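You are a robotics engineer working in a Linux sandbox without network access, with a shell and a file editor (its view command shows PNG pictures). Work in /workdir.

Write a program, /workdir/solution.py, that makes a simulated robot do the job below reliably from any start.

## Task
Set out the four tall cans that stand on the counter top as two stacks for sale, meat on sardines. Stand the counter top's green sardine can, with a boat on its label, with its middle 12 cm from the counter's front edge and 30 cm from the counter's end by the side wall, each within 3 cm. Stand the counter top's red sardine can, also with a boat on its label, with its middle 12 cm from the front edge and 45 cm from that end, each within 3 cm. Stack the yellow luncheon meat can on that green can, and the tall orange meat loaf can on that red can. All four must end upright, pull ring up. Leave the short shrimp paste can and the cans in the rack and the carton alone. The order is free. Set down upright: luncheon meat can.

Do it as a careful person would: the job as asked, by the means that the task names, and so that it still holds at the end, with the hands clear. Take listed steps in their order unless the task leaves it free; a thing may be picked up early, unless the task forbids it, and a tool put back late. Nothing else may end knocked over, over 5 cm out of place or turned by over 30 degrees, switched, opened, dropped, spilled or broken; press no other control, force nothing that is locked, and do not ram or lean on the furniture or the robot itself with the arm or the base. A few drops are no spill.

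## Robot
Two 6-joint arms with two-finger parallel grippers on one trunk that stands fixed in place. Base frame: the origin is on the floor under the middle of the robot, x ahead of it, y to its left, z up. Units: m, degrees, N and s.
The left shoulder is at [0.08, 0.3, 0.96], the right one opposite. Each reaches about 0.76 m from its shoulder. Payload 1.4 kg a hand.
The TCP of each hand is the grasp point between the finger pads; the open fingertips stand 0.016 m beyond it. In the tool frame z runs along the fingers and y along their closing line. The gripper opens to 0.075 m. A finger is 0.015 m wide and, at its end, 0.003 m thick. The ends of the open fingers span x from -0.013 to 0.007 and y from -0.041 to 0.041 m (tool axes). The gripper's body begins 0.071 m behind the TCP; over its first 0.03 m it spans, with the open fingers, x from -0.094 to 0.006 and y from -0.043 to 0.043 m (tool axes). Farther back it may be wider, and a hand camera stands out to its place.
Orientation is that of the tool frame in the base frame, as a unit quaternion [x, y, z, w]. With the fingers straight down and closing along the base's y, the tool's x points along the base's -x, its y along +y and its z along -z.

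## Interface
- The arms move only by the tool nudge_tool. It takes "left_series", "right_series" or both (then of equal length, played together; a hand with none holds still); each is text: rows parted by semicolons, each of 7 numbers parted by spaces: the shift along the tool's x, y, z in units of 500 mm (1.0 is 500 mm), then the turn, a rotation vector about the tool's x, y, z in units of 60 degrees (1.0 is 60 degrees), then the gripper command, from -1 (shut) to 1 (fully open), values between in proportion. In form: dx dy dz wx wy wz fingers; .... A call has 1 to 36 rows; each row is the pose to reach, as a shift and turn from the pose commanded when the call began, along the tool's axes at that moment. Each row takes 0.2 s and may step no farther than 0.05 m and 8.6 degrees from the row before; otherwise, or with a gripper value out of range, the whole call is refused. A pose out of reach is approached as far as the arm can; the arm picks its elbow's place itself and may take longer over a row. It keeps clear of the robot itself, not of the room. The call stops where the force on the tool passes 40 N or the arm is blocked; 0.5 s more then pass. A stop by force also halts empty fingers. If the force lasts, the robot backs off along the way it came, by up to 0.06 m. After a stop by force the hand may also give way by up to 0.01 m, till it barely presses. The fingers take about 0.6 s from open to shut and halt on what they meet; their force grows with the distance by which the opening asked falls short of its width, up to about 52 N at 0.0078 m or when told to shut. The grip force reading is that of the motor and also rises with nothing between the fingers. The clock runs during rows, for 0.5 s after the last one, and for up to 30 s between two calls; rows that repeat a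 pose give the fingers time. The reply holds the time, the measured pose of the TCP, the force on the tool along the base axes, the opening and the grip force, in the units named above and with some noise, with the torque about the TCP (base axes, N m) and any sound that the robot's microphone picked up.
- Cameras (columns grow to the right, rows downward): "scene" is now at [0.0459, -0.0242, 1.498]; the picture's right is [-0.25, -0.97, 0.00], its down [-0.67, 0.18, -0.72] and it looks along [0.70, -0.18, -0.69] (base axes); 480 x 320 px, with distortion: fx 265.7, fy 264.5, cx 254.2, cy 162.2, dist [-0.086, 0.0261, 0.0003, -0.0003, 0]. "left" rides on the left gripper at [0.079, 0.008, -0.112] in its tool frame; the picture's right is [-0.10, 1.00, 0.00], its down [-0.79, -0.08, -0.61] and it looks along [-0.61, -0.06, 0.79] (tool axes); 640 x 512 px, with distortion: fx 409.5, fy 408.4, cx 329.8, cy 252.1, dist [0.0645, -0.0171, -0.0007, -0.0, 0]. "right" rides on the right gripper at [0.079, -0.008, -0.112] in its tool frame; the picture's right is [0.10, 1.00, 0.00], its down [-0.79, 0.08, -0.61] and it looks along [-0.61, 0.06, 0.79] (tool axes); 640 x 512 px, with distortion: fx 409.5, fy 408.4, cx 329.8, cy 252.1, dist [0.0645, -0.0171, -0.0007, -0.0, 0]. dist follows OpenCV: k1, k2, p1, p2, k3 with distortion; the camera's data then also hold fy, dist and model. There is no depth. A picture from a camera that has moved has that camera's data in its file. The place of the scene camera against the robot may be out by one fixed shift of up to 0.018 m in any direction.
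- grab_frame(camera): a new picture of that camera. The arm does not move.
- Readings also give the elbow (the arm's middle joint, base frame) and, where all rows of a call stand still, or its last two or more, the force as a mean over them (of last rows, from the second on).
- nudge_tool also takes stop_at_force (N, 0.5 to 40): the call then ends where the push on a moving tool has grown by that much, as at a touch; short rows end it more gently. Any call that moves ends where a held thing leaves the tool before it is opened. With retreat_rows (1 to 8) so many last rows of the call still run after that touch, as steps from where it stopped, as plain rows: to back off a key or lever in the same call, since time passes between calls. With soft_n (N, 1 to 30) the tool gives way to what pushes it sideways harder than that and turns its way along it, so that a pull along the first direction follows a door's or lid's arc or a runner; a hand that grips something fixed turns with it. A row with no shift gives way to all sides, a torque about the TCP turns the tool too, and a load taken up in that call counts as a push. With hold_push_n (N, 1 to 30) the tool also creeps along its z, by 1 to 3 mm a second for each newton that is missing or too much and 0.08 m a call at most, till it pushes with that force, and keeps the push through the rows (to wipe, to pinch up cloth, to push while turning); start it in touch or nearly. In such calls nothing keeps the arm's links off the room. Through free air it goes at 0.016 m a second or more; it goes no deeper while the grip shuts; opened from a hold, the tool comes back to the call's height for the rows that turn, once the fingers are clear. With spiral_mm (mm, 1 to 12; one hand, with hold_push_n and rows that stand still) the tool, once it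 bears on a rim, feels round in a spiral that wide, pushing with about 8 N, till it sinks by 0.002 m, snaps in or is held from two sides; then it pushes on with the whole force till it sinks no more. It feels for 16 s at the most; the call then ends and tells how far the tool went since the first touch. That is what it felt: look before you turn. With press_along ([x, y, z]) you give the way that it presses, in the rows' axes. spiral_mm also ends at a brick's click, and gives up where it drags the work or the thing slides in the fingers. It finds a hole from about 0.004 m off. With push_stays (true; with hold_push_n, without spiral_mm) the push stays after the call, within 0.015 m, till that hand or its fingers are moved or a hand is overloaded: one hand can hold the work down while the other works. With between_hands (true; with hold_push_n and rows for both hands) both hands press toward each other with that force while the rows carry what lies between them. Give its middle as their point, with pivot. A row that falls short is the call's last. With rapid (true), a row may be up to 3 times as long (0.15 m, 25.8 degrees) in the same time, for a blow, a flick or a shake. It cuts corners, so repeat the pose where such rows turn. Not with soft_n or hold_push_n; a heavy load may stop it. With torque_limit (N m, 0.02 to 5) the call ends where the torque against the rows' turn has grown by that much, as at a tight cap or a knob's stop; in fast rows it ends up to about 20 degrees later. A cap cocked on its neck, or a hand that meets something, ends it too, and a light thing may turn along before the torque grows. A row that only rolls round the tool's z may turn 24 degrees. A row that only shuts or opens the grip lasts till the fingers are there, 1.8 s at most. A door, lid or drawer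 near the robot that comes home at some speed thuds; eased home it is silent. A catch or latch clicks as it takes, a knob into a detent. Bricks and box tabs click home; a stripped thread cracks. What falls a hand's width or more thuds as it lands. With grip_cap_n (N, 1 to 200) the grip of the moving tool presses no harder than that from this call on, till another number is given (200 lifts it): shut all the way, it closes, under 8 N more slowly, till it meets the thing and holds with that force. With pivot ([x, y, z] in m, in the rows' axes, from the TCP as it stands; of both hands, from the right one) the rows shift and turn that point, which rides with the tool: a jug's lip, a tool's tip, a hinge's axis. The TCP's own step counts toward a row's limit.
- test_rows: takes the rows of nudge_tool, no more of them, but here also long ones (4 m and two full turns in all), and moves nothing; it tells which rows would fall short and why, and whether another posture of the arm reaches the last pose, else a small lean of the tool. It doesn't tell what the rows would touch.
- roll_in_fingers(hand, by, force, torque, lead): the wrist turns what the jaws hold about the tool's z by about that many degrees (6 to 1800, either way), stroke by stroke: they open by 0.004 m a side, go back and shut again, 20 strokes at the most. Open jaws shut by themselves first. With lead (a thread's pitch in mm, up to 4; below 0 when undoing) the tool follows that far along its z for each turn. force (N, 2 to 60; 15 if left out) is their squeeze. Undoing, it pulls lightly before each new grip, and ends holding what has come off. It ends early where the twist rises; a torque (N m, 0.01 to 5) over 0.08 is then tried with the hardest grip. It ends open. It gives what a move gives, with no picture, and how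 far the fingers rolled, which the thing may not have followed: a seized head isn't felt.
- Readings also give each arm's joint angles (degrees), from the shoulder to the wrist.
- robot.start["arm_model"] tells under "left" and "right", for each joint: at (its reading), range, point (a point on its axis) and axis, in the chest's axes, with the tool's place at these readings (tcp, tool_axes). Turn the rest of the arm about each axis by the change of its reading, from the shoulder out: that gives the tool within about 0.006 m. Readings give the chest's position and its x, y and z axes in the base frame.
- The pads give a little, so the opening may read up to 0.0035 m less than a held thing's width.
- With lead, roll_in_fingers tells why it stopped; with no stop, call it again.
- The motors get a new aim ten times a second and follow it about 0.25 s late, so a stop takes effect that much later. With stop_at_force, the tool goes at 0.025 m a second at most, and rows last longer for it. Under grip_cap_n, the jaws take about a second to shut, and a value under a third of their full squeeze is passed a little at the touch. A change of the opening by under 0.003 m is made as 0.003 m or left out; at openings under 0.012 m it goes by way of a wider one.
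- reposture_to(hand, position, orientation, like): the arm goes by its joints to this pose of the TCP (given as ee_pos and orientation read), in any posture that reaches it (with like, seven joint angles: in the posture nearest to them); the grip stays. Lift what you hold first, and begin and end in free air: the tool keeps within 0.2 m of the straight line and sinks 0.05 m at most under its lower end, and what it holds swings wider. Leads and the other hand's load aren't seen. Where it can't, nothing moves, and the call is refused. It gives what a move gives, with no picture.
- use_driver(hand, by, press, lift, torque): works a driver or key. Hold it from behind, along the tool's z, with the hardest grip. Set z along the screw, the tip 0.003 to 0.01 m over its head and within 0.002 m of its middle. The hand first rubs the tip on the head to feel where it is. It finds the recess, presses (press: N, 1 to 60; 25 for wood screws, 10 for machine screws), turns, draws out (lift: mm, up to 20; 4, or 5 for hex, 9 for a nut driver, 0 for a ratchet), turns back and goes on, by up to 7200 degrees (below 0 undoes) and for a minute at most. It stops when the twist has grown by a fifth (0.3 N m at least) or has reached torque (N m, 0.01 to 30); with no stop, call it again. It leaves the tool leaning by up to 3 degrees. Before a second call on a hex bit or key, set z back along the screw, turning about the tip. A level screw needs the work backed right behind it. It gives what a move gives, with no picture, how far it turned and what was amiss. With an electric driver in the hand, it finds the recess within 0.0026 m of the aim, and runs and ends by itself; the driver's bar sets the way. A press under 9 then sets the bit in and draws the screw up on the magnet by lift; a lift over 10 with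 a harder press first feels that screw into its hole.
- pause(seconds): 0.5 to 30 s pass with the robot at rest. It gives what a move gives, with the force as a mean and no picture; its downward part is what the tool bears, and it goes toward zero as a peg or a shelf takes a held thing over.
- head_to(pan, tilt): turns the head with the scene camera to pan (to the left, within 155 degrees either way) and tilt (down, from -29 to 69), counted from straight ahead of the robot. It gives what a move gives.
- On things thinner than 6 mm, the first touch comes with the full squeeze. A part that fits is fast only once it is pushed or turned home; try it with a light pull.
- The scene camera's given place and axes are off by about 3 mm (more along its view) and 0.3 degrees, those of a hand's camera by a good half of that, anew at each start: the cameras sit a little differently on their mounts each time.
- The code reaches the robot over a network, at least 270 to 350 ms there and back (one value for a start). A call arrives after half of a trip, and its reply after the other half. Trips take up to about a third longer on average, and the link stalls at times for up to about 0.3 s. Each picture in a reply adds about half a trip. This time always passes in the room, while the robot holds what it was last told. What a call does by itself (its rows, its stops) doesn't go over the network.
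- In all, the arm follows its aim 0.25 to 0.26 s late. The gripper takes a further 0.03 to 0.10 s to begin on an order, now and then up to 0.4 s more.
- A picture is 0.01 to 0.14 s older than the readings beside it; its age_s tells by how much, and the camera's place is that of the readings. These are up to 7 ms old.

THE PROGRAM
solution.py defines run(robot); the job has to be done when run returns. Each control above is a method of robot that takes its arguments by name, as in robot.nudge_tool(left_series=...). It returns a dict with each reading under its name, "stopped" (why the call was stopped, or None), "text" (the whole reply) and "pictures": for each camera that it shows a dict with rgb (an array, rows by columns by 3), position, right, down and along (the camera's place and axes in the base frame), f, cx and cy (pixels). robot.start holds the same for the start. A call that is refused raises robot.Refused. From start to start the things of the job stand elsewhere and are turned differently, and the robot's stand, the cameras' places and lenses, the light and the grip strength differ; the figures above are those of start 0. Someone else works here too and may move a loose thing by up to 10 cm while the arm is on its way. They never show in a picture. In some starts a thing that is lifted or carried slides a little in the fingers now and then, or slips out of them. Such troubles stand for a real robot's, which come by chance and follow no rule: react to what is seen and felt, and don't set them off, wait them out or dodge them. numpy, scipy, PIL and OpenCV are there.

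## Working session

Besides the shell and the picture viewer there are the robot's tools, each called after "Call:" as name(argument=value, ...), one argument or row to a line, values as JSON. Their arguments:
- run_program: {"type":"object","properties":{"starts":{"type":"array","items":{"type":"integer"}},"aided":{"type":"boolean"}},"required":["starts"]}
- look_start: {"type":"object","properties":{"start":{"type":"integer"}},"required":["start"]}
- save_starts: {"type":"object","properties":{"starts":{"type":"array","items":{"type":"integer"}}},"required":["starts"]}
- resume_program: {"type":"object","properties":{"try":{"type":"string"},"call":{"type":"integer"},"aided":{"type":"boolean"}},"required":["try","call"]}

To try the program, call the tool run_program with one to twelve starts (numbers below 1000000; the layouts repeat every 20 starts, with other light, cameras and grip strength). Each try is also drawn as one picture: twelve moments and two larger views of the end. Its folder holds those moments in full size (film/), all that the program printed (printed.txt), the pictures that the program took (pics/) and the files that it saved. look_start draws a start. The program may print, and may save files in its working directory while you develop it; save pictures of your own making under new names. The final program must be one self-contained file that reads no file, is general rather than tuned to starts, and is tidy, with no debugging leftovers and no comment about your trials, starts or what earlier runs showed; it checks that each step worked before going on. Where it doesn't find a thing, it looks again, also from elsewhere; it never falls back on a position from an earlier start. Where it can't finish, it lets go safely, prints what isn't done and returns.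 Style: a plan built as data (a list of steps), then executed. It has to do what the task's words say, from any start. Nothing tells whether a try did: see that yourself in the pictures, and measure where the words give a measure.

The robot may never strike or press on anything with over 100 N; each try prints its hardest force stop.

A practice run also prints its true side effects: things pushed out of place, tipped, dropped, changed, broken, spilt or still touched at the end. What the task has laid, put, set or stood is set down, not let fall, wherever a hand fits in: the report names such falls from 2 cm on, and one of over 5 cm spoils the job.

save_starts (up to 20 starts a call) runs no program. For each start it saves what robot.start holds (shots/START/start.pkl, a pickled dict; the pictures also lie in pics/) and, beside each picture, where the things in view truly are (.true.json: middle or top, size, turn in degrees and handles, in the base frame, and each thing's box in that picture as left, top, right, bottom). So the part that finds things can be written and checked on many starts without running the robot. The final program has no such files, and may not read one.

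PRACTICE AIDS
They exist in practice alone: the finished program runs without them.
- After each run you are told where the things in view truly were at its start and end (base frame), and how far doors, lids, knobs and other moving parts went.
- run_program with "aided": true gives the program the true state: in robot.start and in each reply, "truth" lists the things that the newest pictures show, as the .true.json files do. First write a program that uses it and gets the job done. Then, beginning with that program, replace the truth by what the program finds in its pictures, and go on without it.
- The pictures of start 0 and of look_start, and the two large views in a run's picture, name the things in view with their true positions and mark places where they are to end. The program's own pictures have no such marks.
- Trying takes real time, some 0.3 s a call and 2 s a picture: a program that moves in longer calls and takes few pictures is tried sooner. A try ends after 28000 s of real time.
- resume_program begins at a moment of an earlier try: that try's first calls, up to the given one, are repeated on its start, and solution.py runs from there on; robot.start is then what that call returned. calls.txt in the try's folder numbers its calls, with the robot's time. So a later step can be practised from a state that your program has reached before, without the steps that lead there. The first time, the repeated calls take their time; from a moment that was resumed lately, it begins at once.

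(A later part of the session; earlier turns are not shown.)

Call:
run_program(
  starts=[40,41,45,47,54,56,57,53],
  aided=true,
)

```text
start 40: the program ran to its end; ended at 321 s after 161 calls; force stops 0; side effects: none; picture: runs/017_start40/film.png
truly, at the start (base frame, m): boat-label sardine can middle [0.601, -0.169, 0.964], turned 29.0 degrees; counter top top [0.67, 0.25, 0.92], turned -90.0 degrees; boat-label sardine can middle [0.623, 0.152, 0.964], turned -160.0 degrees; luncheon meat can middle [0.64, -0.057, 0.964], turned 127.0 degrees; meat loaf can middle [0.614, 0.074, 0.964], turned -172.0 degrees; card drawer middle [0.548, 0.532, 0.848], slid to 0.0 (shut 0.0, open 0.28); cloth drawer middle [0.548, -0.041, 0.848], slid to 0.0 (shut 0.0, open 0.28); price card middle [0.73, -0.25, 0.92], turned -82.0 degrees; sardine carton front flap middle [0.693, 0.5, 0.983], turned to 248.0 degrees (shut 0.0, open 252.0); inner cupboard right door middle [0.388, 0.393, 0.455], turned to 0.0 degrees (shut 0.0, open 100.0)
truly, at the end (base frame, m): boat-label sardine can middle [0.512, -0.066, 0.964], turned 29.0 degrees; counter top top [0.67, 0.25, 0.92], turned -90.0 degrees; boat-label sardine can middle [0.511, 0.078, 0.964], turned -160.0 degrees; luncheon meat can middle [0.513, -0.066, 1.051], turned 98.0 degrees; meat loaf can middle [0.512, 0.079, 1.051], turned 172.0 degrees; card drawer middle [0.548, 0.532, 0.848], slid to 0.0 (shut 0.0, open 0.28)
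truly, parts that move: card drawer slides from 0 (shut) to 280 (open) mm: 0 at the start, 0 to 0 on the way, 0 at the end; cloth drawer slides from 0 (shut) to 280 (open) mm: 0 at the start, 0 to 0 on the way, 0 at the end; sardine carton front flap turns from 0 (shut) to 252 (open) degrees: 248 at the start, 248 to 248 on the way, 248 at the end; inner cupboard right door turns from 0 (shut) to 100 (open) degrees: 0 at the start, 0 to 0 on the way, 0 at the end; sardine carton right flap turns from 0 (shut) to 194 (open) degrees: 186 at the start, 186 to 186 on the way, 186 at the end
Both stacks stand.
END t 320 green [4.0, 2.0] red [3.0, -4.0] y-g [1.0, 0.0, 87.0] o-r [1.0, 1.0, 87.0] [0, 0, 0, 0]

start 41: the program ran to its end; ended at 344 s after 167 calls; force stops 0; side effects: none; picture: runs/017_start41/film.png
truly, at the start (base frame, m): boat-label sardine can middle [0.52, -0.086, 0.964], turned -17.0 degrees; counter top top [0.62, 0.3, 0.92], turned -90.0 degrees; boat-label sardine can middle [0.528, 0.203, 0.964], turned 141.0 degrees; luncheon meat can middle [0.58, 0.0, 0.964], turned -90.0 degrees; meat loaf can middle [0.56, 0.111, 0.964], turned -92.0 degrees; card drawer middle [0.498, 0.582, 0.848], slid to 0.0 (shut 0.0, open 0.28); price card middle [0.68, -0.2, 0.92], turned -82.0 degrees; sardine carton front flap middle [0.643, 0.55, 0.983], turned to 248.0 degrees (shut 0.0, open 252.0); cloth drawer middle [0.498, 0.009, 0.848], slid to 0.0 (shut 0.0, open 0.28)
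truly, at the end (base frame, m): boat-label sardine can middle [0.463, -0.011, 0.964], turned -17.0 degrees; counter top top [0.62, 0.3, 0.92], turned -90.0 degrees; boat-label sardine can middle [0.464, 0.128, 0.964], turned 75.0 degrees; luncheon meat can middle [0.463, -0.01, 1.051], turned -134.0 degrees; meat loaf can middle [0.463, 0.126, 1.051], turned -129.0 degrees; card drawer middle [0.498, 0.582, 0.848], slid to 0.0 (shut 0.0, open 0.28); sardine carton front flap middle [0.643, 0.55, 0.983], turned to 248.0 degrees (shut 0.0, open 252.0)
truly, parts that move: card drawer slides from 0 (shut) to 280 (open) mm: 0 at the start, 0 to 0 on the way, 0 at the end; sardine carton front flap turns from 0 (shut) to 252 (open) degrees: 248 at the start, 248 to 248 on the way, 248 at the end; cloth drawer slides from 0 (shut) to 280 (open) mm: 0 at the start, 0 to 0 on the way, 0 at the end; sardine carton right flap turns from 0 (shut) to 194 (open) degrees: 186 at the start, 186 to 186 on the way, 186 at the end
199s    TRUE moved orange [535.0, 293.0, 964.0] -> [522.0, 239.0, 964.0] 0
Could not move the meat loaf can: the left hand's camera does not see the meat loaf can.
Both stacks stand.
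END t 343 green [5.0, 7.0] red [6.0, -4.0] y-g [0.0, 1.0, 87.0] o-r [-1.0, -2.0, 87.0] [0, 0, 0, 0]

start 45: the program ran to its end; ended at 355 s after 180 calls; force stops 0; side effects: none; picture: runs/017_start45/film.png
truly, at the start (base frame, m): boat-label sardine can middle [0.548, -0.133, 0.964], turned -63.0 degrees; counter top top [0.62, 0.25, 0.92], turned -90.0 degrees; boat-label sardine can middle [0.548, 0.188, 0.964], turned -115.0 degrees; luncheon meat can middle [0.568, -0.037, 0.964], turned 97.0 degrees; meat loaf can middle [0.563, 0.082, 0.964], turned 6.0 degrees; card drawer middle [0.498, 0.532, 0.848], slid to 0.0 (shut 0.0, open 0.28); sardine carton front flap middle [0.643, 0.5, 0.983], turned to 248.0 degrees (shut 0.0, open 252.0); cloth drawer middle [0.498, -0.041, 0.848], slid to 0.0 (shut 0.0, open 0.28)
truly, at the end (base frame, m): boat-label sardine can middle [0.464, -0.068, 0.964], turned -44.0 degrees; counter top top [0.62, 0.25, 0.92], turned -90.0 degrees; boat-label sardine can middle [0.463, 0.067, 0.964], turned -101.0 degrees; luncheon meat can middle [0.467, -0.069, 1.051], turned 142.0 degrees; meat loaf can middle [0.464, 0.066, 1.051], turned 9.0 degrees; card drawer middle [0.498, 0.532, 0.848], slid to 0.0 (shut 0.0, open 0.28); sardine carton front flap middle [0.643, 0.5, 0.983], turned to 248.0 degrees (shut 0.0, open 252.0); price card middle [0.68, -0.25, 0.92], turned -82.0 degrees
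truly, parts that move: card drawer slides from 0 (shut) to 280 (open) mm: 0 at the start, 0 to 0 on the way, 0 at the end; sardine carton front flap turns from 0 (shut) to 252 (open) degrees: 248 at the start, 248 to 248 on the way, 248 at the end; cloth drawer slides from 0 (shut) to 280 (open) mm: 0 at the start, 0 to 0 on the way, 0 at the end; sardine carton right flap turns from 0 (shut) to 194 (open) degrees: 186 at the start, 186 to 186 on the way, 186 at the end
24s    TRUE moved green [548.0, -133.0, 964.0] -> [493.0, -137.0, 964.0] 0
Could not move the green sardine can: the green sardine can has moved.
Both stacks stand.
END t 354 green [6.0, 0.0] red [5.0, -15.0] y-g [3.0, -1.0, 87.0] o-r [1.0, -1.0, 87.0] [0, 0, 0, 0]

start 47: the program ran to its end; ended at 322 s after 166 calls; force stops 0; side effects: none; picture: runs/017_start47/film.png
truly, at the start (base frame, m): boat-label sardine can middle [0.539, -0.218, 0.964], turned 124.0 degrees; counter top top [0.62, 0.2, 0.92], turned -90.0 degrees; boat-label sardine can middle [0.527, 0.131, 0.964], turned 164.0 degrees; luncheon meat can middle [0.582, -0.114, 0.964], turned 17.0 degrees; meat loaf can middle [0.568, 0.011, 0.964], turned 46.0 degrees; card drawer middle [0.498, 0.482, 0.848], slid to 0.0 (shut 0.0, open 0.28); sardine carton front flap middle [0.643, 0.45, 0.983], turned to 248.0 degrees (shut 0.0, open 252.0)
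truly, at the end (base frame, m): boat-label sardine can middle [0.469, -0.116, 0.964], turned 125.0 degrees; counter top top [0.62, 0.2, 0.92], turned -90.0 degrees; boat-label sardine can middle [0.467, 0.032, 0.964], turned 164.0 degrees; luncheon meat can middle [0.469, -0.117, 1.051], turned -27.0 degrees; meat loaf can middle [0.466, 0.034, 1.051], turned 47.0 degrees; card drawer middle [0.498, 0.482, 0.848], slid to 0.0 (shut 0.0, open 0.28); sardine carton front flap middle [0.643, 0.45, 0.983], turned to 248.0 degrees (shut 0.0, open 252.0); cloth drawer middle [0.498, -0.091, 0.848], slid to 0.0 (shut 0.0, open 0.28); price card middle [0.68, -0.3, 0.92], turned -82.0 degrees
truly, parts that move: card drawer slides from 0 (shut) to 280 (open) mm: 0 at the start, 0 to 0 on the way, 0 at the end; sardine carton front flap turns from 0 (shut) to 252 (open) degrees: 248 at the start, 248 to 248 on the way, 248 at the end; cloth drawer slides from 0 (shut) to 280 (open) mm: 0 at the start, 0 to 0 on the way, 0 at the end; sardine carton right flap turns from 0 (shut) to 194 (open) degrees: 186 at the start, 186 to 186 on the way, 186 at the end
Both stacks stand.
END t 321 green [11.0, 2.0] red [9.0, -0.0] y-g [0.0, -1.0, 87.0] o-r [-1.0, 2.0, 87.0] [0, 0, 0, 0]

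start 54: the program ran to its end; ended at 327 s after 166 calls; force stops 0; side effects: none; picture: runs/017_start54/film.png
truly, at the start (base frame, m): boat-label sardine can middle [0.529, -0.162, 0.964], turned -19.0 degrees; counter top top [0.62, 0.25, 0.92], turned -90.0 degrees; boat-label sardine can middle [0.551, 0.162, 0.964], turned 147.0 degrees; luncheon meat can middle [0.578, -0.063, 0.964], turned -103.0 degrees; meat loaf can middle [0.561, 0.068, 0.964], turned -47.0 degrees; card drawer middle [0.498, 0.532, 0.848], slid to 0.0 (shut 0.0, open 0.28); sardine carton front flap middle [0.643, 0.5, 0.983], turned to 248.0 degrees (shut 0.0, open 252.0); cloth drawer middle [0.498, -0.041, 0.848], slid to 0.0 (shut 0.0, open 0.28); sardine carton right flap middle [0.755, 0.329, 1.017], turned to 186.0 degrees (shut 0.0, open 194.0)
truly, at the end (base frame, m): boat-label sardine can middle [0.462, -0.06, 0.964], turned -19.0 degrees; counter top top [0.62, 0.25, 0.92], turned -90.0 degrees; boat-label sardine can middle [0.463, 0.082, 0.964], turned 147.0 degrees; luncheon meat can middle [0.464, -0.059, 1.051], turned -140.0 degrees; meat loaf can middle [0.465, 0.084, 1.051], turned -54.0 degrees; card drawer middle [0.498, 0.532, 0.848], slid to 0.0 (shut 0.0, open 0.28); sardine carton front flap middle [0.643, 0.5, 0.983], turned to 248.0 degrees (shut 0.0, open 252.0); price card middle [0.68, -0.25, 0.92], turned -82.0 degrees
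truly, parts that move: card drawer slides from 0 (shut) to 280 (open) mm: 0 at the start, 0 to 0 on the way, 0 at the end; sardine carton front flap turns from 0 (shut) to 252 (open) degrees: 248 at the start, 248 to 248 on the way, 248 at the end; cloth drawer slides from 0 (shut) to 280 (open) mm: 0 at the start, 0 to 0 on the way, 0 at the end; sardine carton right flap turns from 0 (shut) to 194 (open) degrees: 186 at the start, 186 to 186 on the way, 186 at the end
Both stacks stand.
END t 327 green [4.0, 8.0] red [5.0, 0.0] y-g [2.0, 1.0, 87.0] o-r [2.0, 2.0, 87.0] [0, 0, 0, 0]

start 56: the program ran to its end; ended at 458 s after 240 calls; force stops 0; side effects: none; picture: runs/017_start56/film.png
truly, at the start (base frame, m): boat-label sardine can middle [0.588, -0.181, 0.964], turned -120.0 degrees; counter top top [0.67, 0.2, 0.92], turned -90.0 degrees; boat-label sardine can middle [0.603, 0.111, 0.964], turned 82.0 degrees; luncheon meat can middle [0.63, -0.1, 0.964], turned -90.0 degrees; meat loaf can middle [0.614, 0.021, 0.964], turned 26.0 degrees; card drawer middle [0.548, 0.482, 0.848], slid to 0.0 (shut 0.0, open 0.28); cloth drawer middle [0.548, -0.091, 0.848], slid to 0.0 (shut 0.0, open 0.28); price card middle [0.73, -0.3, 0.92], turned -82.0 degrees; sardine carton front flap middle [0.693, 0.45, 0.983], turned to 248.0 degrees (shut 0.0, open 252.0); end cupboard right door middle [0.388, -0.23, 0.455], turned to 0.0 degrees (shut 0.0, open 100.0); inner cupboard right door middle [0.388, 0.343, 0.455], turned to 0.0 degrees (shut 0.0, open 100.0)
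truly, at the end (base frame, m): boat-label sardine can middle [0.511, -0.119, 0.964], turned -120.0 degrees; counter top top [0.67, 0.2, 0.92], turned -90.0 degrees; boat-label sardine can middle [0.514, 0.033, 0.964], turned 124.0 degrees; luncheon meat can middle [0.512, -0.118, 1.051], turned -104.0 degrees; meat loaf can middle [0.515, 0.034, 1.051], turned 27.0 degrees; card drawer middle [0.548, 0.482, 0.848], slid to 0.0 (shut 0.0, open 0.28); sardine carton front flap middle [0.693, 0.45, 0.983], turned to 248.0 degrees (shut 0.0, open 252.0); cloth drawer middle [0.548, -0.091, 0.848], slid to 0.0 (shut 0.0, open 0.28)
truly, parts that move: card drawer slides from 0 (shut) to 280 (open) mm: 0 at the start, 0 to 0 on the way, 0 at the end; cloth drawer slides from 0 (shut) to 280 (open) mm: 0 at the start, 0 to 0 on the way, 0 at the end; sardine carton front flap turns from 0 (shut) to 252 (open) degrees: 248 at the start, 248 to 248 on the way, 248 at the end; end cupboard right door turns from 0 (shut) to 100 (open) degrees: 0 at the start, 0 to 0 on the way, 0 at the end; inner cupboard right door turns from 0 (shut) to 100 (open) degrees: 0 at the start, 0 to 0 on the way, 0 at the end; sardine carton right flap turns from 0 (shut) to 194 (open) degrees: 186 at the start, 186 to 186 on the way, 186 at the end
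143s    TRUE moved red [510.0, 10.0, 964.0] -> [562.0, -17.0, 964.0] 0
143s    TRUE moved red [562.0, -17.0, 964.0] -> [595.0, -34.0, 964.0] 0
Could not move the red sardine can: the left hand's camera does not see the red sardine can.
Both stacks stand.
END t 458 green [3.0, -1.0] red [6.0, 1.0] y-g [1.0, 1.0, 87.0] o-r [1.0, 1.0, 87.0] [0, 0, 0, 0]

start 57: the program ran to its end; ended at 269 s after 139 calls; force stops 0; side effects: none; picture: runs/017_start57/film.png
truly, at the start (base frame, m): boat-label sardine can middle [0.542, -0.093, 0.964], turned 98.0 degrees; boat-label sardine can middle [0.533, 0.232, 0.964], turned 44.0 degrees; luncheon meat can middle [0.568, -0.014, 0.964], turned -107.0 degrees; meat loaf can middle [0.569, 0.13, 0.964], turned -4.0 degrees; card drawer middle [0.498, 0.582, 0.848], slid to 0.0 (shut 0.0, open 0.28); price card middle [0.68, -0.2, 0.92], turned -82.0 degrees; sardine carton front flap middle [0.643, 0.55, 0.983], turned to 248.0 degrees (shut 0.0, open 252.0); cloth drawer middle [0.498, 0.009, 0.848], slid to 0.0 (shut 0.0, open 0.28)
truly, at the end (base frame, m): boat-label sardine can middle [0.461, -0.013, 0.964], turned 91.0 degrees; counter top top [0.62, 0.3, 0.92], turned -90.0 degrees; boat-label sardine can middle [0.462, 0.113, 0.964], turned 73.0 degrees; luncheon meat can middle [0.463, -0.012, 1.051], turned -152.0 degrees; meat loaf can middle [0.464, 0.11, 1.051], turned 33.0 degrees; card drawer middle [0.498, 0.582, 0.848], slid to 0.0 (shut 0.0, open 0.28); sardine carton front flap middle [0.643, 0.55, 0.983], turned to 248.0 degrees (shut 0.0, open 252.0)
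truly, parts that move: card drawer slides from 0 (shut) to 280 (open) mm: 0 at the start, 0 to 0 on the way, 0 at the end; sardine carton front flap turns from 0 (shut) to 252 (open) degrees: 248 at the start, 248 to 248 on the way, 248 at the end; cloth drawer slides from 0 (shut) to 280 (open) mm: 0 at the start, 0 to 0 on the way, 0 at the end; sardine carton right flap turns from 0 (shut) to 194 (open) degrees: 186 at the start, 186 to 186 on the way, 186 at the end
Both stacks stand.
END t 269 green [3.0, 5.0] red [4.0, -19.0] y-g [2.0, 1.0, 87.0] o-r [2.0, -3.0, 87.0] [0, 0, 0, 0]

start 53: the program ran to its end; ended at 325 s after 157 calls; force stops 0; side effects: none; picture: runs/017_start53/film.png
truly, at the start (base frame, m): boat-label sardine can middle [0.539, -0.181, 0.964], turned 142.0 degrees; counter top top [0.62, 0.2, 0.92], turned -90.0 degrees; boat-label sardine can middle [0.533, 0.129, 0.964], turned 2.0 degrees; luncheon meat can middle [0.575, -0.09, 0.964], turned 53.0 degrees; meat loaf can middle [0.571, 0.023, 0.964], turned -140.0 degrees; card drawer middle [0.498, 0.482, 0.848], slid to 0.0 (shut 0.0, open 0.28); sardine carton front flap middle [0.643, 0.45, 0.983], turned to 248.0 degrees (shut 0.0, open 252.0)
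truly, at the end (base frame, m): boat-label sardine can middle [0.463, -0.112, 0.964], turned 143.0 degrees; counter top top [0.62, 0.2, 0.92], turned -90.0 degrees; boat-label sardine can middle [0.461, 0.028, 0.964], turned 2.0 degrees; luncheon meat can middle [0.464, -0.117, 1.051], turned 83.0 degrees; meat loaf can middle [0.463, 0.026, 1.051], turned -126.0 degrees; card drawer middle [0.498, 0.482, 0.848], slid to 0.0 (shut 0.0, open 0.28); sardine carton front flap middle [0.643, 0.45, 0.983], turned to 248.0 degrees (shut 0.0, open 252.0); cloth drawer middle [0.498, -0.091, 0.848], slid to 0.0 (shut 0.0, open 0.28); price card middle [0.68, -0.3, 0.92], turned -82.0 degrees
truly, parts that move: card drawer slides from 0 (shut) to 280 (open) mm: 0 at the start, 0 to 0 on the way, 0 at the end; sardine carton front flap turns from 0 (shut) to 252 (open) degrees: 248 at the start, 248 to 248 on the way, 248 at the end; cloth drawer slides from 0 (shut) to 280 (open) mm: 0 at the start, 0 to 0 on the way, 0 at the end; sardine carton right flap turns from 0 (shut) to 194 (open) degrees: 186 at the start, 186 to 186 on the way, 186 at the end
Both stacks stand.
END t 324 green [5.0, 6.0] red [3.0, -4.0] y-g [1.0, -5.0, 87.0] o-r [2.0, -2.0, 87.0] [0, 0, 0, 0]
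```

```bash
cd /workdir && ls && cat my/build.sh && wc -l src/*.py && cat src/a_head.py src/b_vision.py
```

```text
my
old
pics
runs
shots
solution.py
src
start0
cd /workdir; cat src/[a-z]_*.py > my/sol.py
if [ "$1" = dbg ]; then cat my/sol.py my/dbg.py > solution.py; fi
if [ "$1" = drop ]; then cat my/sol.py my/dbg.py | sed 's/^DROP = False/DROP = True/' > solution.py; fi
if [ "$1" = final ]; then cp my/sol.py solution.py; fi
  158 src/a_head.py
  386 src/b_vision.py
  244 src/c_arm.py
  216 src/d_plan.py
  428 src/e_job.py
 1432 total
"""Set out four tall cans on the counter top as two stacks, meat on sardines.

The scene camera finds the counter's corner and the cans.  A hand takes each can
with its fingers slanting down, steered by its own camera; the other hand's
camera watches from the side while a can is stacked.  The counter is surveyed
after every move, and the first step of PLAN that does not hold is done next.
"""
from dataclasses import dataclass
from functools import cache, cached_property

import cv2
import numpy as np
from scipy.spatial.distance import cdist
from scipy.spatial.transform import Rotation

UP = np.array([0.0, 0.0, 1.0])
COUNTER_Z = 0.92
EDGE_TRIM = 0.014       # the blue trim stands out this far before the beige top
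RADIUS = 0.027          # of every can, at its rims
LABEL_RADIUS = 0.0263
LABEL_END = 0.040
RIM_RADIUS = 0.0265
RIM_END = 0.0437
HEIGHT = 0.0875         # of the tall cans
SHORT_HEIGHT = 0.054    # of the shrimp paste can
# The sides and the crossbar of a pull ring, from the middle of the lid.
RING_EDGES = 0.001 * np.array([[[3, 7.5, 0], [16, 5, 0]], [[3, -7.5, 0], [16, -5, 0]], [[1, -5, 0], [1, 5, 0]]])
WEIGHT = 1.9
OPENING = 0.075
CARTON = (0.285, 0.65, 1.035)   # its flaps begin this far from the front edge and the end, and reach this high

NAMES = {"green": "green sardine can", "red": "red sardine can",
         "yellow": "luncheon meat can", "orange": "meat loaf can"}
# Hue and its spread in degrees, least saturation.
HUES = {"red": (-3, 15, 0.45), "yellow": (44, 11, 0.48), "orange": (24, 9, 0.50), "blue": (205, 35, 0.15)}
GLARE_HUE = 6           # overexposed, warm colours come out this much yellower

CAMERA_AXIS = np.array([-0.61, 0.0, 0.79])     # where a hand's camera looks, in the tool frame
CLOSING_AXIS = np.array([0.0, 1.0, 0.0])
# Corners of a finger in the tool frame, y counted outward from its pad.
FINGER = np.array([[0.006, 0, 0.016], [0.006, 0.003, 0.016], [-0.010, 0, 0.012], [-0.010, 0.003, 0.012],
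                   [0.006, 0.023, -0.039], [0.006, 0.025, -0.06], [0.006, 0, -0.06],
                   [-0.05, 0, -0.04], [-0.05, 0, -0.06], [-0.05, 0.025, -0.06]])
# Balls (x, y, z, radius) that cover a finger, counted likewise, and the rest of the hand.
FINGER_BALLS = np.array([[-0.002, -0.002, 0.009, 0.008], [-0.005, 0.001, -0.012, 0.012], [-0.006, 0.012, -0.036, 0.013],
                         [-0.006, 0.013, -0.054, 0.013], [-0.04, 0.010, -0.05, 0.016], [-0.07, 0.008, -0.06, 0.02]])
BODY_BALLS = np.array([[-0.012, -0.026, -0.08, 0.021], [-0.012, 0.026, -0.08, 0.021], [-0.07, -0.026, -0.08, 0.026],
                       [-0.07, 0.026, -0.08, 0.026], [-0.044, 0, -0.12, 0.04], [-0.044, 0, -0.16, 0.04],
                       [0.012, 0, -0.12, 0.015], [0.045, 0, -0.12, 0.017], [0.087, 0, -0.122, 0.026]])


def unit(v):
    return v / np.maximum(np.linalg.norm(v, axis=-1, keepdims=True), 1e-9)


def heading(degrees):
    """Level unit vector(s) at that angle from the base's x."""
    a = np.radians(degrees)
    return np.stack([np.cos(a), np.sin(a), np.zeros_like(a)], axis=-1)


def ramp(x, low, high):
    return np.clip((x - low) / (high - low), 0.0, 1.0)


def lattice(*ranges):
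    """All combinations of the ranges' values, one to a row."""
    return np.stack(np.meshgrid(*ranges, indexing="ij"), axis=-1).reshape(-1, len(ranges))


@dataclass(eq=False)
class Can:
    """The axis points to the pull ring, if that end is known."""
    centre: np.ndarray
    axis: np.ndarray
    height: float = HEIGHT
    ring_known: bool = True

    @property
    def upright(self):
        return abs(self.axis[2]) > 0.9

    @property
    def top(self):
        return self.centre + self.axis * self.height / 2

    @property
    def foot(self):
        return self.centre - self.axis * self.height / 2

    @property
    def lowest(self):
        return self.centre[2] - abs(self.axis[2]) * self.height / 2 - RADIUS * np.linalg.norm(self.axis[:2])

    @property
    def extent(self):
        """How far it stands out from its middle, seen from above."""
        return RADIUS if self.upright else np.hypot(RADIUS, self.height / 2)

    @cached_property
    def above(self):
        """The place of a can that is stacked on this one."""
        return standing(self.centre, level=1)

    def distance(self, points):
        """Distance of the points from the can's surface, below 0 inside it."""
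        offset = points - self.centre
        along = offset @ self.axis
        radial = np.linalg.norm(offset - along[..., None] * self.axis, axis=-1) - RADIUS
        axial = np.abs(along) - self.height / 2
        return (np.hypot(np.maximum(radial, 0), np.maximum(axial, 0))
                + np.minimum(np.maximum(radial, axial), 0))


def standing(xy, level=0, height=HEIGHT):
    return Can(np.array([xy[0], xy[1], COUNTER_Z + level * HEIGHT + height / 2]), UP, height)


def lying(xy, axis):
    return Can(np.array([xy[0], xy[1], COUNTER_Z + RADIUS]), unit(axis * [1, 1, 0]))


def resting(can, most_level=1):
    """The nearest way for a can to stand or lie still."""
    if abs(can.axis[2]) > 0.7:
        return standing(can.centre, level=most_level * (can.centre[2] > COUNTER_Z + HEIGHT))
    return lying(can.centre, can.axis)


def apart(a, b):
    return np.linalg.norm(a.centre - b.centre)


@dataclass(eq=False)
class Counter:
    """The counter top, measured from its front corner by the side wall."""
    corner: np.ndarray
    inward: np.ndarray
    lengthwise: np.ndarray

    def point(self, from_front, from_end):
        return (self.corner + np.multiply.outer(from_front, self.inward)
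                + np.multiply.outer(from_end, self.lengthwise))

    @cache
    def place(self, from_front, from_end):
        return standing(self.point(from_front, from_end))

    def measure(self, points):
        return (points - self.corner) @ self.inward, (points - self.corner) @ self.lengthwise

    def distance(self, points):
        """Distance of the points from the counter and the carton on it."""
        (front, end), height = self.measure(points), points[..., 2]
        above = height - COUNTER_Z
        return np.minimum(np.where(front < 0, np.hypot(front, np.maximum(above, 0)), above),
                          np.max([CARTON[0] - front, CARTON[1] - end, height - CARTON[2]], axis=0))


# ---------------------------------------------------------------- seeing

class View:
    """One picture with its camera model, white-balanced by balance()."""

    def __init__(self, picture):
        self.picture = picture
        self.position = np.array(picture["position"], float)
        self.axes = np.array([picture[k] for k in ("right", "down", "along")], float)
        self.rgb = np.asarray(picture["rgb"], np.float32) / 255
        self.smooth = self.hsv = None

    def balance(self, seen, true):
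        """Take out the colour cast, given how a known colour came out."""
        gain, glare = np.asarray(true) / np.maximum(seen, 1e-3), ramp(self.rgb[..., 0], 0.87, 1.0)
        self.rgb = self.rgb * (gain / gain.mean()).astype(np.float32)
        self.smooth = cv2.GaussianBlur(self.rgb, (0, 0), 0.6)
        self.hsv = cv2.cvtColor(self.smooth, cv2.COLOR_RGB2HSV)
        self.hsv[..., 0] -= GLARE_HUE * glare

    def project(self, points):
        local = (points - self.position) @ self.axes.T
        depth = np.maximum(local[..., 2], 1e-3)
        x, y = np.clip(local[..., 0] / depth, -1.8, 1.8), np.clip(local[..., 1] / depth, -1.8, 1.8)
        k1, k2, p1, p2, k3 = self.picture.get("dist", np.zeros(5))
        r2 = x * x + y * y
        bend = 1 + r2 * (k1 + r2 * (k2 + r2 * k3))
        u = x * bend + 2 * p1 * x * y + p2 * (r2 + 2 * x * x)
        v = y * bend + 2 * p2 * x * y + p1 * (r2 + 2 * y * y)
        return np.stack([self.picture["f"] * u + self.picture["cx"],
                         self.picture.get("fy", self.picture["f"]) * v + self.picture["cy"]], axis=-1)

    @staticmethod
    def read(image, pixels):
        """The image's values at those pixels; 0 outside it."""
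        count = pixels.size // 2
        sheet = np.resize(pixels.astype(np.float32), (count // 1024 + 1, 1024, 2))
        values = cv2.remap(np.asarray(image, np.float32), sheet, None, cv2.INTER_LINEAR)
        return values.reshape(-1, *image.shape[2:])[:count].reshape(pixels.shape[:-1] + image.shape[2:])

    def paint(self, image, points, value=1, border=3):
        """Fill the outline of these points in the image."""
        hull = cv2.convexHull(np.round(self.project(points)).astype(np.int32))
        cv2.fillConvexPoly(image, hull, value)
        cv2.polylines(image, [hull], True, value, 2 * border + 1)

    def visible(self, points, pixels):
        return self.read(np.ones(self.rgb.shape[:2], np.float32), pixels) > 0.99

    def like(self, name):
        """How well each pixel has that colour, from 0 to 1."""
        if name == "green":
            r, g, b = np.moveaxis(self.smooth, -1, 0)
            return (ramp((g - r) / (g + r + 0.05), 0.0, 0.09) * ramp((g - b) / (g + b + 0.05), -0.025, 0.01)
                    * ramp(r, 0.65, 0.5))
        hue, spread, least_saturation = HUES[name]
        off = np.abs((self.hsv[..., 0] - hue + 180) % 360 - 180) / spread
        return (ramp(off, 1.15, 0.7) * ramp(self.hsv[..., 1], least_saturation - 0.07, least_saturation + 0.09)
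                * ramp(self.hsv[..., 2], 0.03, 0.07))

    def on_can(self, centres, axes, local):
        """Points of cans, given as (toward the camera, sideways, along the axis)."""
        axes = np.broadcast_to(axes, centres.shape)
        side = unit(np.cross(axes, self.position - centres))
        frames = np.stack([np.cross(side, axes), side, axes], axis=-2)
        return centres[..., None, :] + local @ frames

    def mean_on_can(self, image, centres, axes, local):
        """Mean of the image over such points; hidden points count as 0 once they are many."""
        points = self.on_can(centres, axes, local)
        pixels = self.project(points)
        seen = self.visible(points, pixels)
        return (self.read(image, pixels) * seen).sum(-1) / np.maximum(seen.sum(-1), 0.6 * len(local))


def wall_points(across, heights):
    """Points on the half of a can's wall that faces the camera."""
    s, h = lattice(across, heights).T
    return np.stack([LABEL_RADIUS * np.sqrt(1 - s * s), LABEL_RADIUS * s, h], axis=-1)


def climb(score, start, steps, halvings):
    """Best parameters near start, by a pattern search with shrinking steps."""
    best, steps = np.array(start, float), np.array(steps, float)
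    moves = lattice(*[[0, -1, 1] if s else [0] for s in steps])
    for _ in range(8 * halvings):
        values = score(best + moves * steps)
        pick = np.argmax(values)
        best = best + moves[pick] * steps
        if pick == 0:
            steps, halvings = steps / 2, halvings - 1
            if halvings == 0:
                break
    return best, values[pick]


class SceneView(View):
    """A picture of the scene camera, which looks down on the counter."""
    BEIGE = np.array([0.61, 0.535, 0.445])

    def __init__(self, picture):
        super().__init__(picture)
        patch = self.project(lattice(np.linspace(0.42, 0.72, 20), np.linspace(-0.2, 0.3, 30), [COUNTER_Z]))
        self.balance(np.median(self.read(self.rgb, patch), axis=0), self.BEIGE)
        top = np.median(self.read(self.rgb, patch), axis=0)
        ratio = np.log(np.maximum(self.rgb, 0.02) / top)
        brightness = ratio.mean(-1)
        tint = np.linalg.norm(ratio - brightness[..., None], axis=-1)
        self.bare = ramp(tint, 0.20, 0.08) * ramp(brightness, -0.55, -0.30) * ramp(brightness, 0.38, 0.25)
        self.white = ramp(brightness, 0.10, 0.28)

    def find_counter(self):
        """The front edge is where beige meets the blue trim; the end is where the beige stops."""
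        blue = self.like("blue")
        ys = np.linspace(-0.22, 0.30, 60)

        def front_match(lines):
            edge = np.stack(np.broadcast_arrays(lines[:, :1] + lines[:, 1:] * ys, ys, COUNTER_Z), axis=-1)
            total = 0
            for gap in (0.003, 0.007, 0.012):
                inner, outer = self.project(edge + [gap, 0, 0]), self.project(edge - [gap, 0, 0])
                total = total + (self.read(blue, outer) - self.read(blue, inner)).mean(-1) / 3
            return total + self.read(self.bare, self.project(edge + [0.05, 0, 0])).mean(-1)

        lines = lattice(np.arange(0.2, 0.55, 0.004), np.arange(-0.2, 0.21, 0.02))
        (x0, slope), front_quality = climb(front_match, lines[np.argmax(front_match(lines))], (0.002, 0.01), 4)
        inward, lengthwise = unit(np.array([1, -slope, 0])), unit(np.array([slope, 1, 0]))
        front = Counter(np.array([x0, 0, COUNTER_Z]), inward, lengthwise)

        ends = np.arange(-0.60, -0.15, 0.001)
        strip = front.point(*lattice(np.linspace(0.02, 0.45, 50), ends).T).reshape(50, len(ends), 3)
        pixels = self.project(strip)
        shade, bare = np.log(self.read(self.rgb, pixels) + 0.03), self.read(self.bare, pixels)
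        step = np.linalg.norm(np.roll(shade, -4, 1) - np.roll(shade, 4, 1), axis=-1)
        end_match = (np.tanh(step / 0.2) * np.roll(bare, -14, 1) * np.roll(self.visible(strip, pixels), 6, 1)).mean(0)
        end_match[:15] = end_match[-15:] = 0
        peak = np.argmax(end_match)
        near = slice(max(peak - 8, 0), peak + 9)
        end = np.average(ends[near], weights=np.maximum(end_match[near] - 0.7 * end_match[peak], 0) + 1e-9)
        if front_quality < 1.1 or end_match[peak] < 0.3:
            return None
        return Counter(front.point(-EDGE_TRIM, end), inward, lengthwise)

    def can_match(self, colour, centres, axes, height, label):
        """High where the label, a metal end and bare counter around both fit a can there."""
        clear = np.array([0, 0, height / 2 + (0 if axes is UP else 0.005)])     # a lying can's ends may be seen edge-on
        facing = (unit(self.position - centres) * axes).sum(-1)
        axes = axes * np.copysign(1, facing)[:, None]
        half = np.array([0, 0, height / 2])
        near = heading(np.linspace(-70, 70, 7))
        far = near * [-1, 1, 0]
        heights = np.linspace(-0.9, 0.9, 6) * half[2]
        wall = wall_points(np.linspace(-0.85, 0.85, 7), np.linspace(label[0] + 0.003, label[1] - 0.003, 7))
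        lid = np.vstack([far * 0.021, far * 0.010, near * 0.016]) + clear
        rim = np.vstack([far * 0.024 + half, wall_points([-0.87, 0.87], heights), near * 0.026 - 0.9 * half])
        around = np.vstack([far * 0.033 + clear, far * 0.037 + clear, near * 0.034 - clear,
                            lattice([0.0], [-0.032, 0.032], heights)])

        def mean(image, local):
            return self.mean_on_can(image, centres, axes, local)

        coloured = mean(colour, wall)
        printed = mean(np.maximum(colour, self.white), wall)
        shape = 0.5 * (mean(self.bare, around) - mean(self.bare, rim))
        stray = 0.7 * (mean(colour, around) + mean(colour, lid)) + 0.3 * np.abs(facing) * (mean(self.bare, lid) - 0.4)
        return (printed + shape) * ramp(coloured, 0.03, 0.2) - stray

    def search(self, colour, counter, height=HEIGHT, label=(-0.040, 0.040)):
        """The best matches of a can that stands on the counter, stands on a can, or lies."""
        def placed(p, z, lies):
            return np.c_[p[:, :2], np.full(len(p), z)], heading(p[:, 2]) if lies else UP

        def best(trials, z, lies):
            def match(p):
                return self.can_match(colour, *placed(p, z, lies), height, label)
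            found, quality = climb(match, trials[np.argmax(match(trials))], (0.003, 0.003, 7 * lies), 4)
            centres, axes = placed(found[None], z, lies)
            return Can(centres[0], axes[0] if lies else UP, height), quality

        amount = cv2.GaussianBlur(colour, (0, 0), 4) * cv2.GaussianBlur(self.bare, (0, 0), 12)
        spots = counter.point(*lattice(np.arange(0, 0.53, 0.008), np.arange(0, 0.80, 0.008)).T)

        def seeds(z, count, turns):
            order = np.argsort(-self.read(amount, self.project(spots * [1, 1, 0] + z * UP)))[:count]
            return np.vstack([np.c_[spots[order, :2], np.full(count, turn)] for turn in turns])

        low, high, flat = COUNTER_Z + height / 2, COUNTER_Z + HEIGHT + height / 2, COUNTER_Z + RADIUS
        return [best(seeds(low, 900, [0]), low, False), best(seeds(high, 900, [0]), high, False),
                best(seeds(flat, 1200, range(0, 180, 20)), flat, True)]


@dataclass
class Part:
    """The part of a can that a camera sees: a span of the label along its axis, and which ends."""
    span: tuple
    ends: tuple


WHOLE, FOOT = Part((-0.0375, 0.0375), (-1, 1)), Part((-0.039, -0.005), (-1,))


class HandView(View):
    """A picture of a hand's camera.  Places in it are in the frame of that hand's readings."""
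    BODY_GREY = np.array([1.0, 0.945, 0.92])

    def __init__(self, picture, tcp, tool, opening):
        super().__init__(picture)
        self.tcp, self.tool, self.half_opening = tcp, tool, opening / 2
        self.fingers, self.body = np.zeros((2,) + self.rgb.shape[:2], np.float32)
        for side in (-1, 1):
            self.paint(self.fingers, tcp + (FINGER + [0, self.half_opening, 0]) * [1, side, 1] @ tool.T)
        self.paint(self.body, tcp + lattice([0.007, -0.02], [-0.07, 0.07], [-0.062, -0.09]) @ tool.T)
        plate = lattice([0.006], np.linspace(-0.02, 0.02, 30), np.linspace(-0.080, -0.072, 8))
        self.balance(np.median(self.read(self.rgb, self.project(tcp + plate @ tool.T)), axis=0), self.BODY_GREY)
        self.coarse_edges, self.fine_edges = self.edge_tensor(1.8), self.edge_tensor(0.9)

    def hide(self, can):
        """Leave out what that can covers."""
        rims = np.c_[RADIUS * heading(np.arange(0, 720, 15))[:, :2], np.repeat([-RIM_END, RIM_END], 24)]
        self.paint(self.body, self.on_can(can.centre, can.axis, rims), border=2)

    def visible(self, points, pixels):
        between_fingers = np.abs((points - self.tcp) @ self.tool[:, 1]) < self.half_opening + 0.002
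        return (super().visible(points, pixels) & (self.read(self.body, pixels) < 0.5)
                & (between_fingers | (self.read(self.fingers, pixels) < 0.5)))

    def edge_tensor(self, blur):
        """Products of the colour gradients (uu, uv, vv), relative to the brightness around."""
        smooth = cv2.GaussianBlur(self.rgb, (0, 0), blur)
        level = (cv2.GaussianBlur(self.rgb, (0, 0), 9).mean(-1, keepdims=True) + 0.15) / np.hypot(blur, 1)
        dv, du = np.gradient(smooth, axis=(0, 1)) / level
        return np.stack([(du * du).sum(-1), (du * dv).sum(-1), (dv * dv).sum(-1)], axis=-1)

    def label_maps(self, name):
        """The label's colour, and the same with the print on it filled in."""
        colour = self.like(name)
        patches = cv2.morphologyEx((colour > 0.5).astype(np.uint8), cv2.MORPH_OPEN, np.ones((2, 2), np.uint8))
        filled = np.zeros_like(colour)
        for contour in cv2.findContours(patches, cv2.RETR_EXTERNAL, cv2.CHAIN_APPROX_SIMPLE)[0]:
            cv2.fillConvexPoly(filled, cv2.convexHull(contour), 1)
        return colour, cv2.GaussianBlur(0.3 * colour + 0.7 * filled, (0, 0), 1)

    def label_match(self, maps, centres, axes, part=WHOLE):
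        """High where the colour fills that part of a can's label and ends at its border."""
        colour, filled = maps
        across, heights = np.linspace(-0.87, 0.87, 6), np.linspace(*part.span, 7)
        beside = lattice([0.003], RADIUS * np.array([-1.35, -1.1, 1.1, 1.35]), heights)
        beyond = wall_points(across, np.outer(part.ends, [0.043, 0.047, 0.056]).ravel())
        return (self.mean_on_can(filled, centres, axes, wall_points(across, heights))
                - 0.6 * self.mean_on_can(filled, centres, axes, beside)
                - 0.6 * self.mean_on_can(colour, centres, axes, beyond))

    def edge_strength(self, tensor, curves):
        """How clearly an edge runs along the curves at each of their points, and which points are in view."""
        pixels = self.project(curves)
        tu, tv = np.moveaxis(unit(np.gradient(pixels, axis=-2)), -1, 0)
        uu, uv, vv = np.moveaxis(self.read(tensor, pixels), -1, 0)
        crossing = np.sqrt(np.maximum(tv * tv * uu - 2 * tu * tv * uv + tu * tu * vv, 0))
        running = np.sqrt(np.maximum(tu * tu * uu + 2 * tu * tv * uv + tv * tv * vv, 0))
        return (crossing - running) / (crossing + running + 0.2), self.visible(curves, pixels)

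    def edge_match(self, tensor, centres, axes, part):
        """Mean edge strength along a can's two sides, its label's ends and its rims."""
        count = 14
        sight = self.position - centres
        height = (sight * axes).sum(-1)[:, None]
        grazing = np.arccos(np.clip(LABEL_RADIUS / np.linalg.norm(np.cross(axes, sight), axis=-1), 0, 1))[:, None]
        arc, ones = np.radians(np.linspace(-62, 62, count)), np.ones((len(centres), count))
        curves = [(side * grazing, LABEL_RADIUS, np.linspace(*part.span, count)) for side in (-1, 1)]
        for end in part.ends:
            curves.append((arc, LABEL_RADIUS, end * LABEL_END))
            curves.append((arc + np.pi * (part == WHOLE) * (end * height > HEIGHT / 2), RIM_RADIUS, end * RIM_END))
        local = np.stack([np.stack([r * np.cos(a) * ones, r * np.sin(a) * ones, h * ones], axis=-1)
                          for a, r, h in curves], axis=1)
        points = self.on_can(centres, axes, local.reshape(len(centres), -1, 3)).reshape(local.shape)
        strength, seen = self.edge_strength(tensor, points)
        strength = np.where(seen, strength, 0.2).mean(-1)
        return 0.54 * strength[:, :2].mean(-1) + 0.46 * strength[:, 2:].mean(-1)

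    def fit(self, name, expected, shifts, swings, doubts, part=WHOLE):
        """Best pose of a can that may be off by three shifts (depth first) and two swings, each within its doubt."""
        maps, doubts, middle = self.label_maps(name), np.array(doubts), np.mean(part.span)
        distance = np.linalg.norm(expected.centre - self.position)
        pixel = distance / self.picture["f"]

        def poses(p):
            axes = Rotation.from_rotvec(p[:, 3:] @ swings, degrees=True).apply(expected.axis)
            return expected.centre + p[:, :3] @ shifts + middle * (expected.axis - axes), axes, part

        def surprise(p):
            return 0.008 * ((p / doubts) ** 2).sum(-1)

        def by_colour(p):
            return self.label_match(maps, *poses(p)) - surprise(p)

        def by_edges(tensor):
            return lambda p: self.edge_match(tensor, *poses(p)) + 0.3 * self.label_match(maps, *poses(p)) - surprise(p)

        def grid(spans, steps):
            return lattice(*[step * np.arange(-round(span / step), round(span / step) + 1)
                             for span, step in zip(spans, steps)])

        trials = grid(3 * doubts * [0, 1, 1, 0.7, 0], (1, 0.003, 0.003, 7, 1))
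        around = grid(np.minimum(2.5 * doubts, (0.04, 0.006, 0.008, 4, 0)),
                      (0.025 * distance, 2 * pixel, 2 * pixel, 2, 1))
        trials = np.vstack([around, around + trials[np.argmax(by_colour(trials))]])
        values = by_edges(self.coarse_edges)(trials)
        steps = np.array([0.008 * distance, pixel, pixel, 0.8, 2])
        results = []
        for _ in range(4):
            start = trials[np.argmax(values)]
            values[(np.abs(trials - start)[:, :3] < (0.03 * distance, 0.003, 0.002)).all(-1)] = -1
            start, _ = climb(by_edges(self.coarse_edges), start, steps, 1)
            results.append(climb(by_edges(self.fine_edges), start, steps / 2, 3))
        best = poses(max(results, key=lambda result: result[1])[0][None])
        label, edges = self.label_match(maps, *best)[0], self.edge_match(self.fine_edges, *best)[0]
        self.last = Can(best[0][0], best[1][0]), label, edges
        return Can(best[0][0], best[1][0]) if label > 0.12 and edges + 0.3 * label > 0.33 else None

    def shows(self, name, can):
        """Whether that can is still about there."""
        centres = can.centre + lattice(*[[-0.004, 0, 0.004]] * 3)
        return self.label_match(self.label_maps(name), centres, can.axis).max() > 0.3

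    def locate(self, name, expected, doubt, part=WHOLE, swing=3):
        """The can of that colour, if it is where it is expected or a few times that doubt away."""
        along = unit(expected.centre + np.mean(part.span) * expected.axis - self.position)
        side = unit(np.cross(expected.axis, along))
        return self.fit(name, expected, np.array([along, side, np.cross(along, side)]), np.array([along, side]),
                        (0.7 * doubt, doubt, doubt, swing, 0.8 * swing), part)

    def locate_held(self, name, expected, slide):
        """The can between the shut fingers, where it mostly slides (by about that much) and swings in their plane."""
        closing = self.tool[:, 1]
        centre = expected.centre - closing * ((expected.centre - self.tcp) @ closing)
        axis = unit(expected.axis - closing * (expected.axis @ closing))
        along = unit(np.cross(closing, np.cross(centre - self.position, closing)))
        return self.fit(name, Can(centre, axis), np.array([along, closing, np.cross(along, closing)]),
                        np.array([closing, along]), (0.005, 0.0015, slide, 9, 2))

    def locate_rim(self, expected):
        """A standing can of which little more than the top rim is in the picture; good only sideways."""
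        along = unit((expected.top - self.position) * [1, 1, 0])
        shifts = np.array([along, np.cross(UP, along), UP])
        half = np.array([heading(np.linspace(75, 130, 16)) * RADIUS + RIM_END * UP,
                         heading(np.linspace(0, 70, 16)) * LABEL_RADIUS + LABEL_END * UP,
                         heading(79) * LABEL_RADIUS + np.outer(np.linspace(0.018, LABEL_END, 16), UP)])
        outline = np.vstack([half, half * [1, -1, 1]])

        def match(p):
            points = self.on_can(expected.centre + p @ shifts, UP, outline.reshape(-1, 3))
            strength, seen = (values.reshape(len(p), 2, -1) for values in
                              self.edge_strength(self.fine_edges, points.reshape(len(p), *outline.shape)))
            return (((strength * seen).sum(-1) / (seen.sum(-1) + 6)).mean(-1)
                    - 0.008 * ((p / [0.002, 0.005, 0.0015]) ** 2).sum(-1))

        trials = lattice(np.linspace(-0.004, 0.004, 9), np.linspace(-0.012, 0.012, 61), np.linspace(-0.003, 0.003, 7))
        best, quality = climb(match, trials[np.argmax(match(trials))], (0.0005, 0.0002, 0.0005), 2)
        return Can(expected.centre + best @ shifts, UP) if quality > 0.11 else None

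    def ring_match(self, can, end):
        """How clearly the straight edges of a pull ring show on that end of the can; None if it is hidden."""
        edges = np.linspace(RING_EDGES[:, 0], RING_EDGES[:, 1], 10, axis=1)
        turns = Rotation.from_rotvec(np.outer(np.arange(0, 360, 4), UP), degrees=True).as_matrix()
        middles = lattice(*[np.linspace(-0.003, 0.003, 7)] * 2, [LABEL_END])
        local = (edges.reshape(-1, 3) @ turns)[:, None] + middles[:, None]
        points = self.on_can(can.centre, end, local.reshape(-1, 3)).reshape(-1, *edges.shape)
        strength, seen = self.edge_strength(self.fine_edges, points)
        return strength.mean(-1).min(-1).max() if seen.mean() > 0.9 else None

    def search(self, name, counter):
        """The can anywhere on the counter, standing or lying, or None."""
        maps = self.label_maps(name)
        amount = cv2.GaussianBlur(maps[1], (0, 0), 8)
        spots = counter.point(*lattice(np.arange(0, 0.53, 0.008), np.arange(0, 0.80, 0.008)).T)
        guesses = []
        for axis, z in [(UP, HEIGHT / 2), (UP, 1.5 * HEIGHT)] + [(heading(a), RADIUS) for a in range(0, 180, 20)]:
            centres = spots[np.argsort(-self.read(amount, self.project(spots + z * UP)))[:500]] + z * UP
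            match = self.label_match(maps, centres, axis)
            guesses.append((match.max(), Can(centres[np.argmax(match)], axis)))
        for match, guess in sorted(guesses, key=lambda guess: -guess[0])[:3]:
            seen = match > 0.3 and self.locate(name, guess, 0.025, swing=5)
            if seen and abs(seen.centre[2] - guess.centre[2]) < 0.035:
                return resting(seen)
        return None
```

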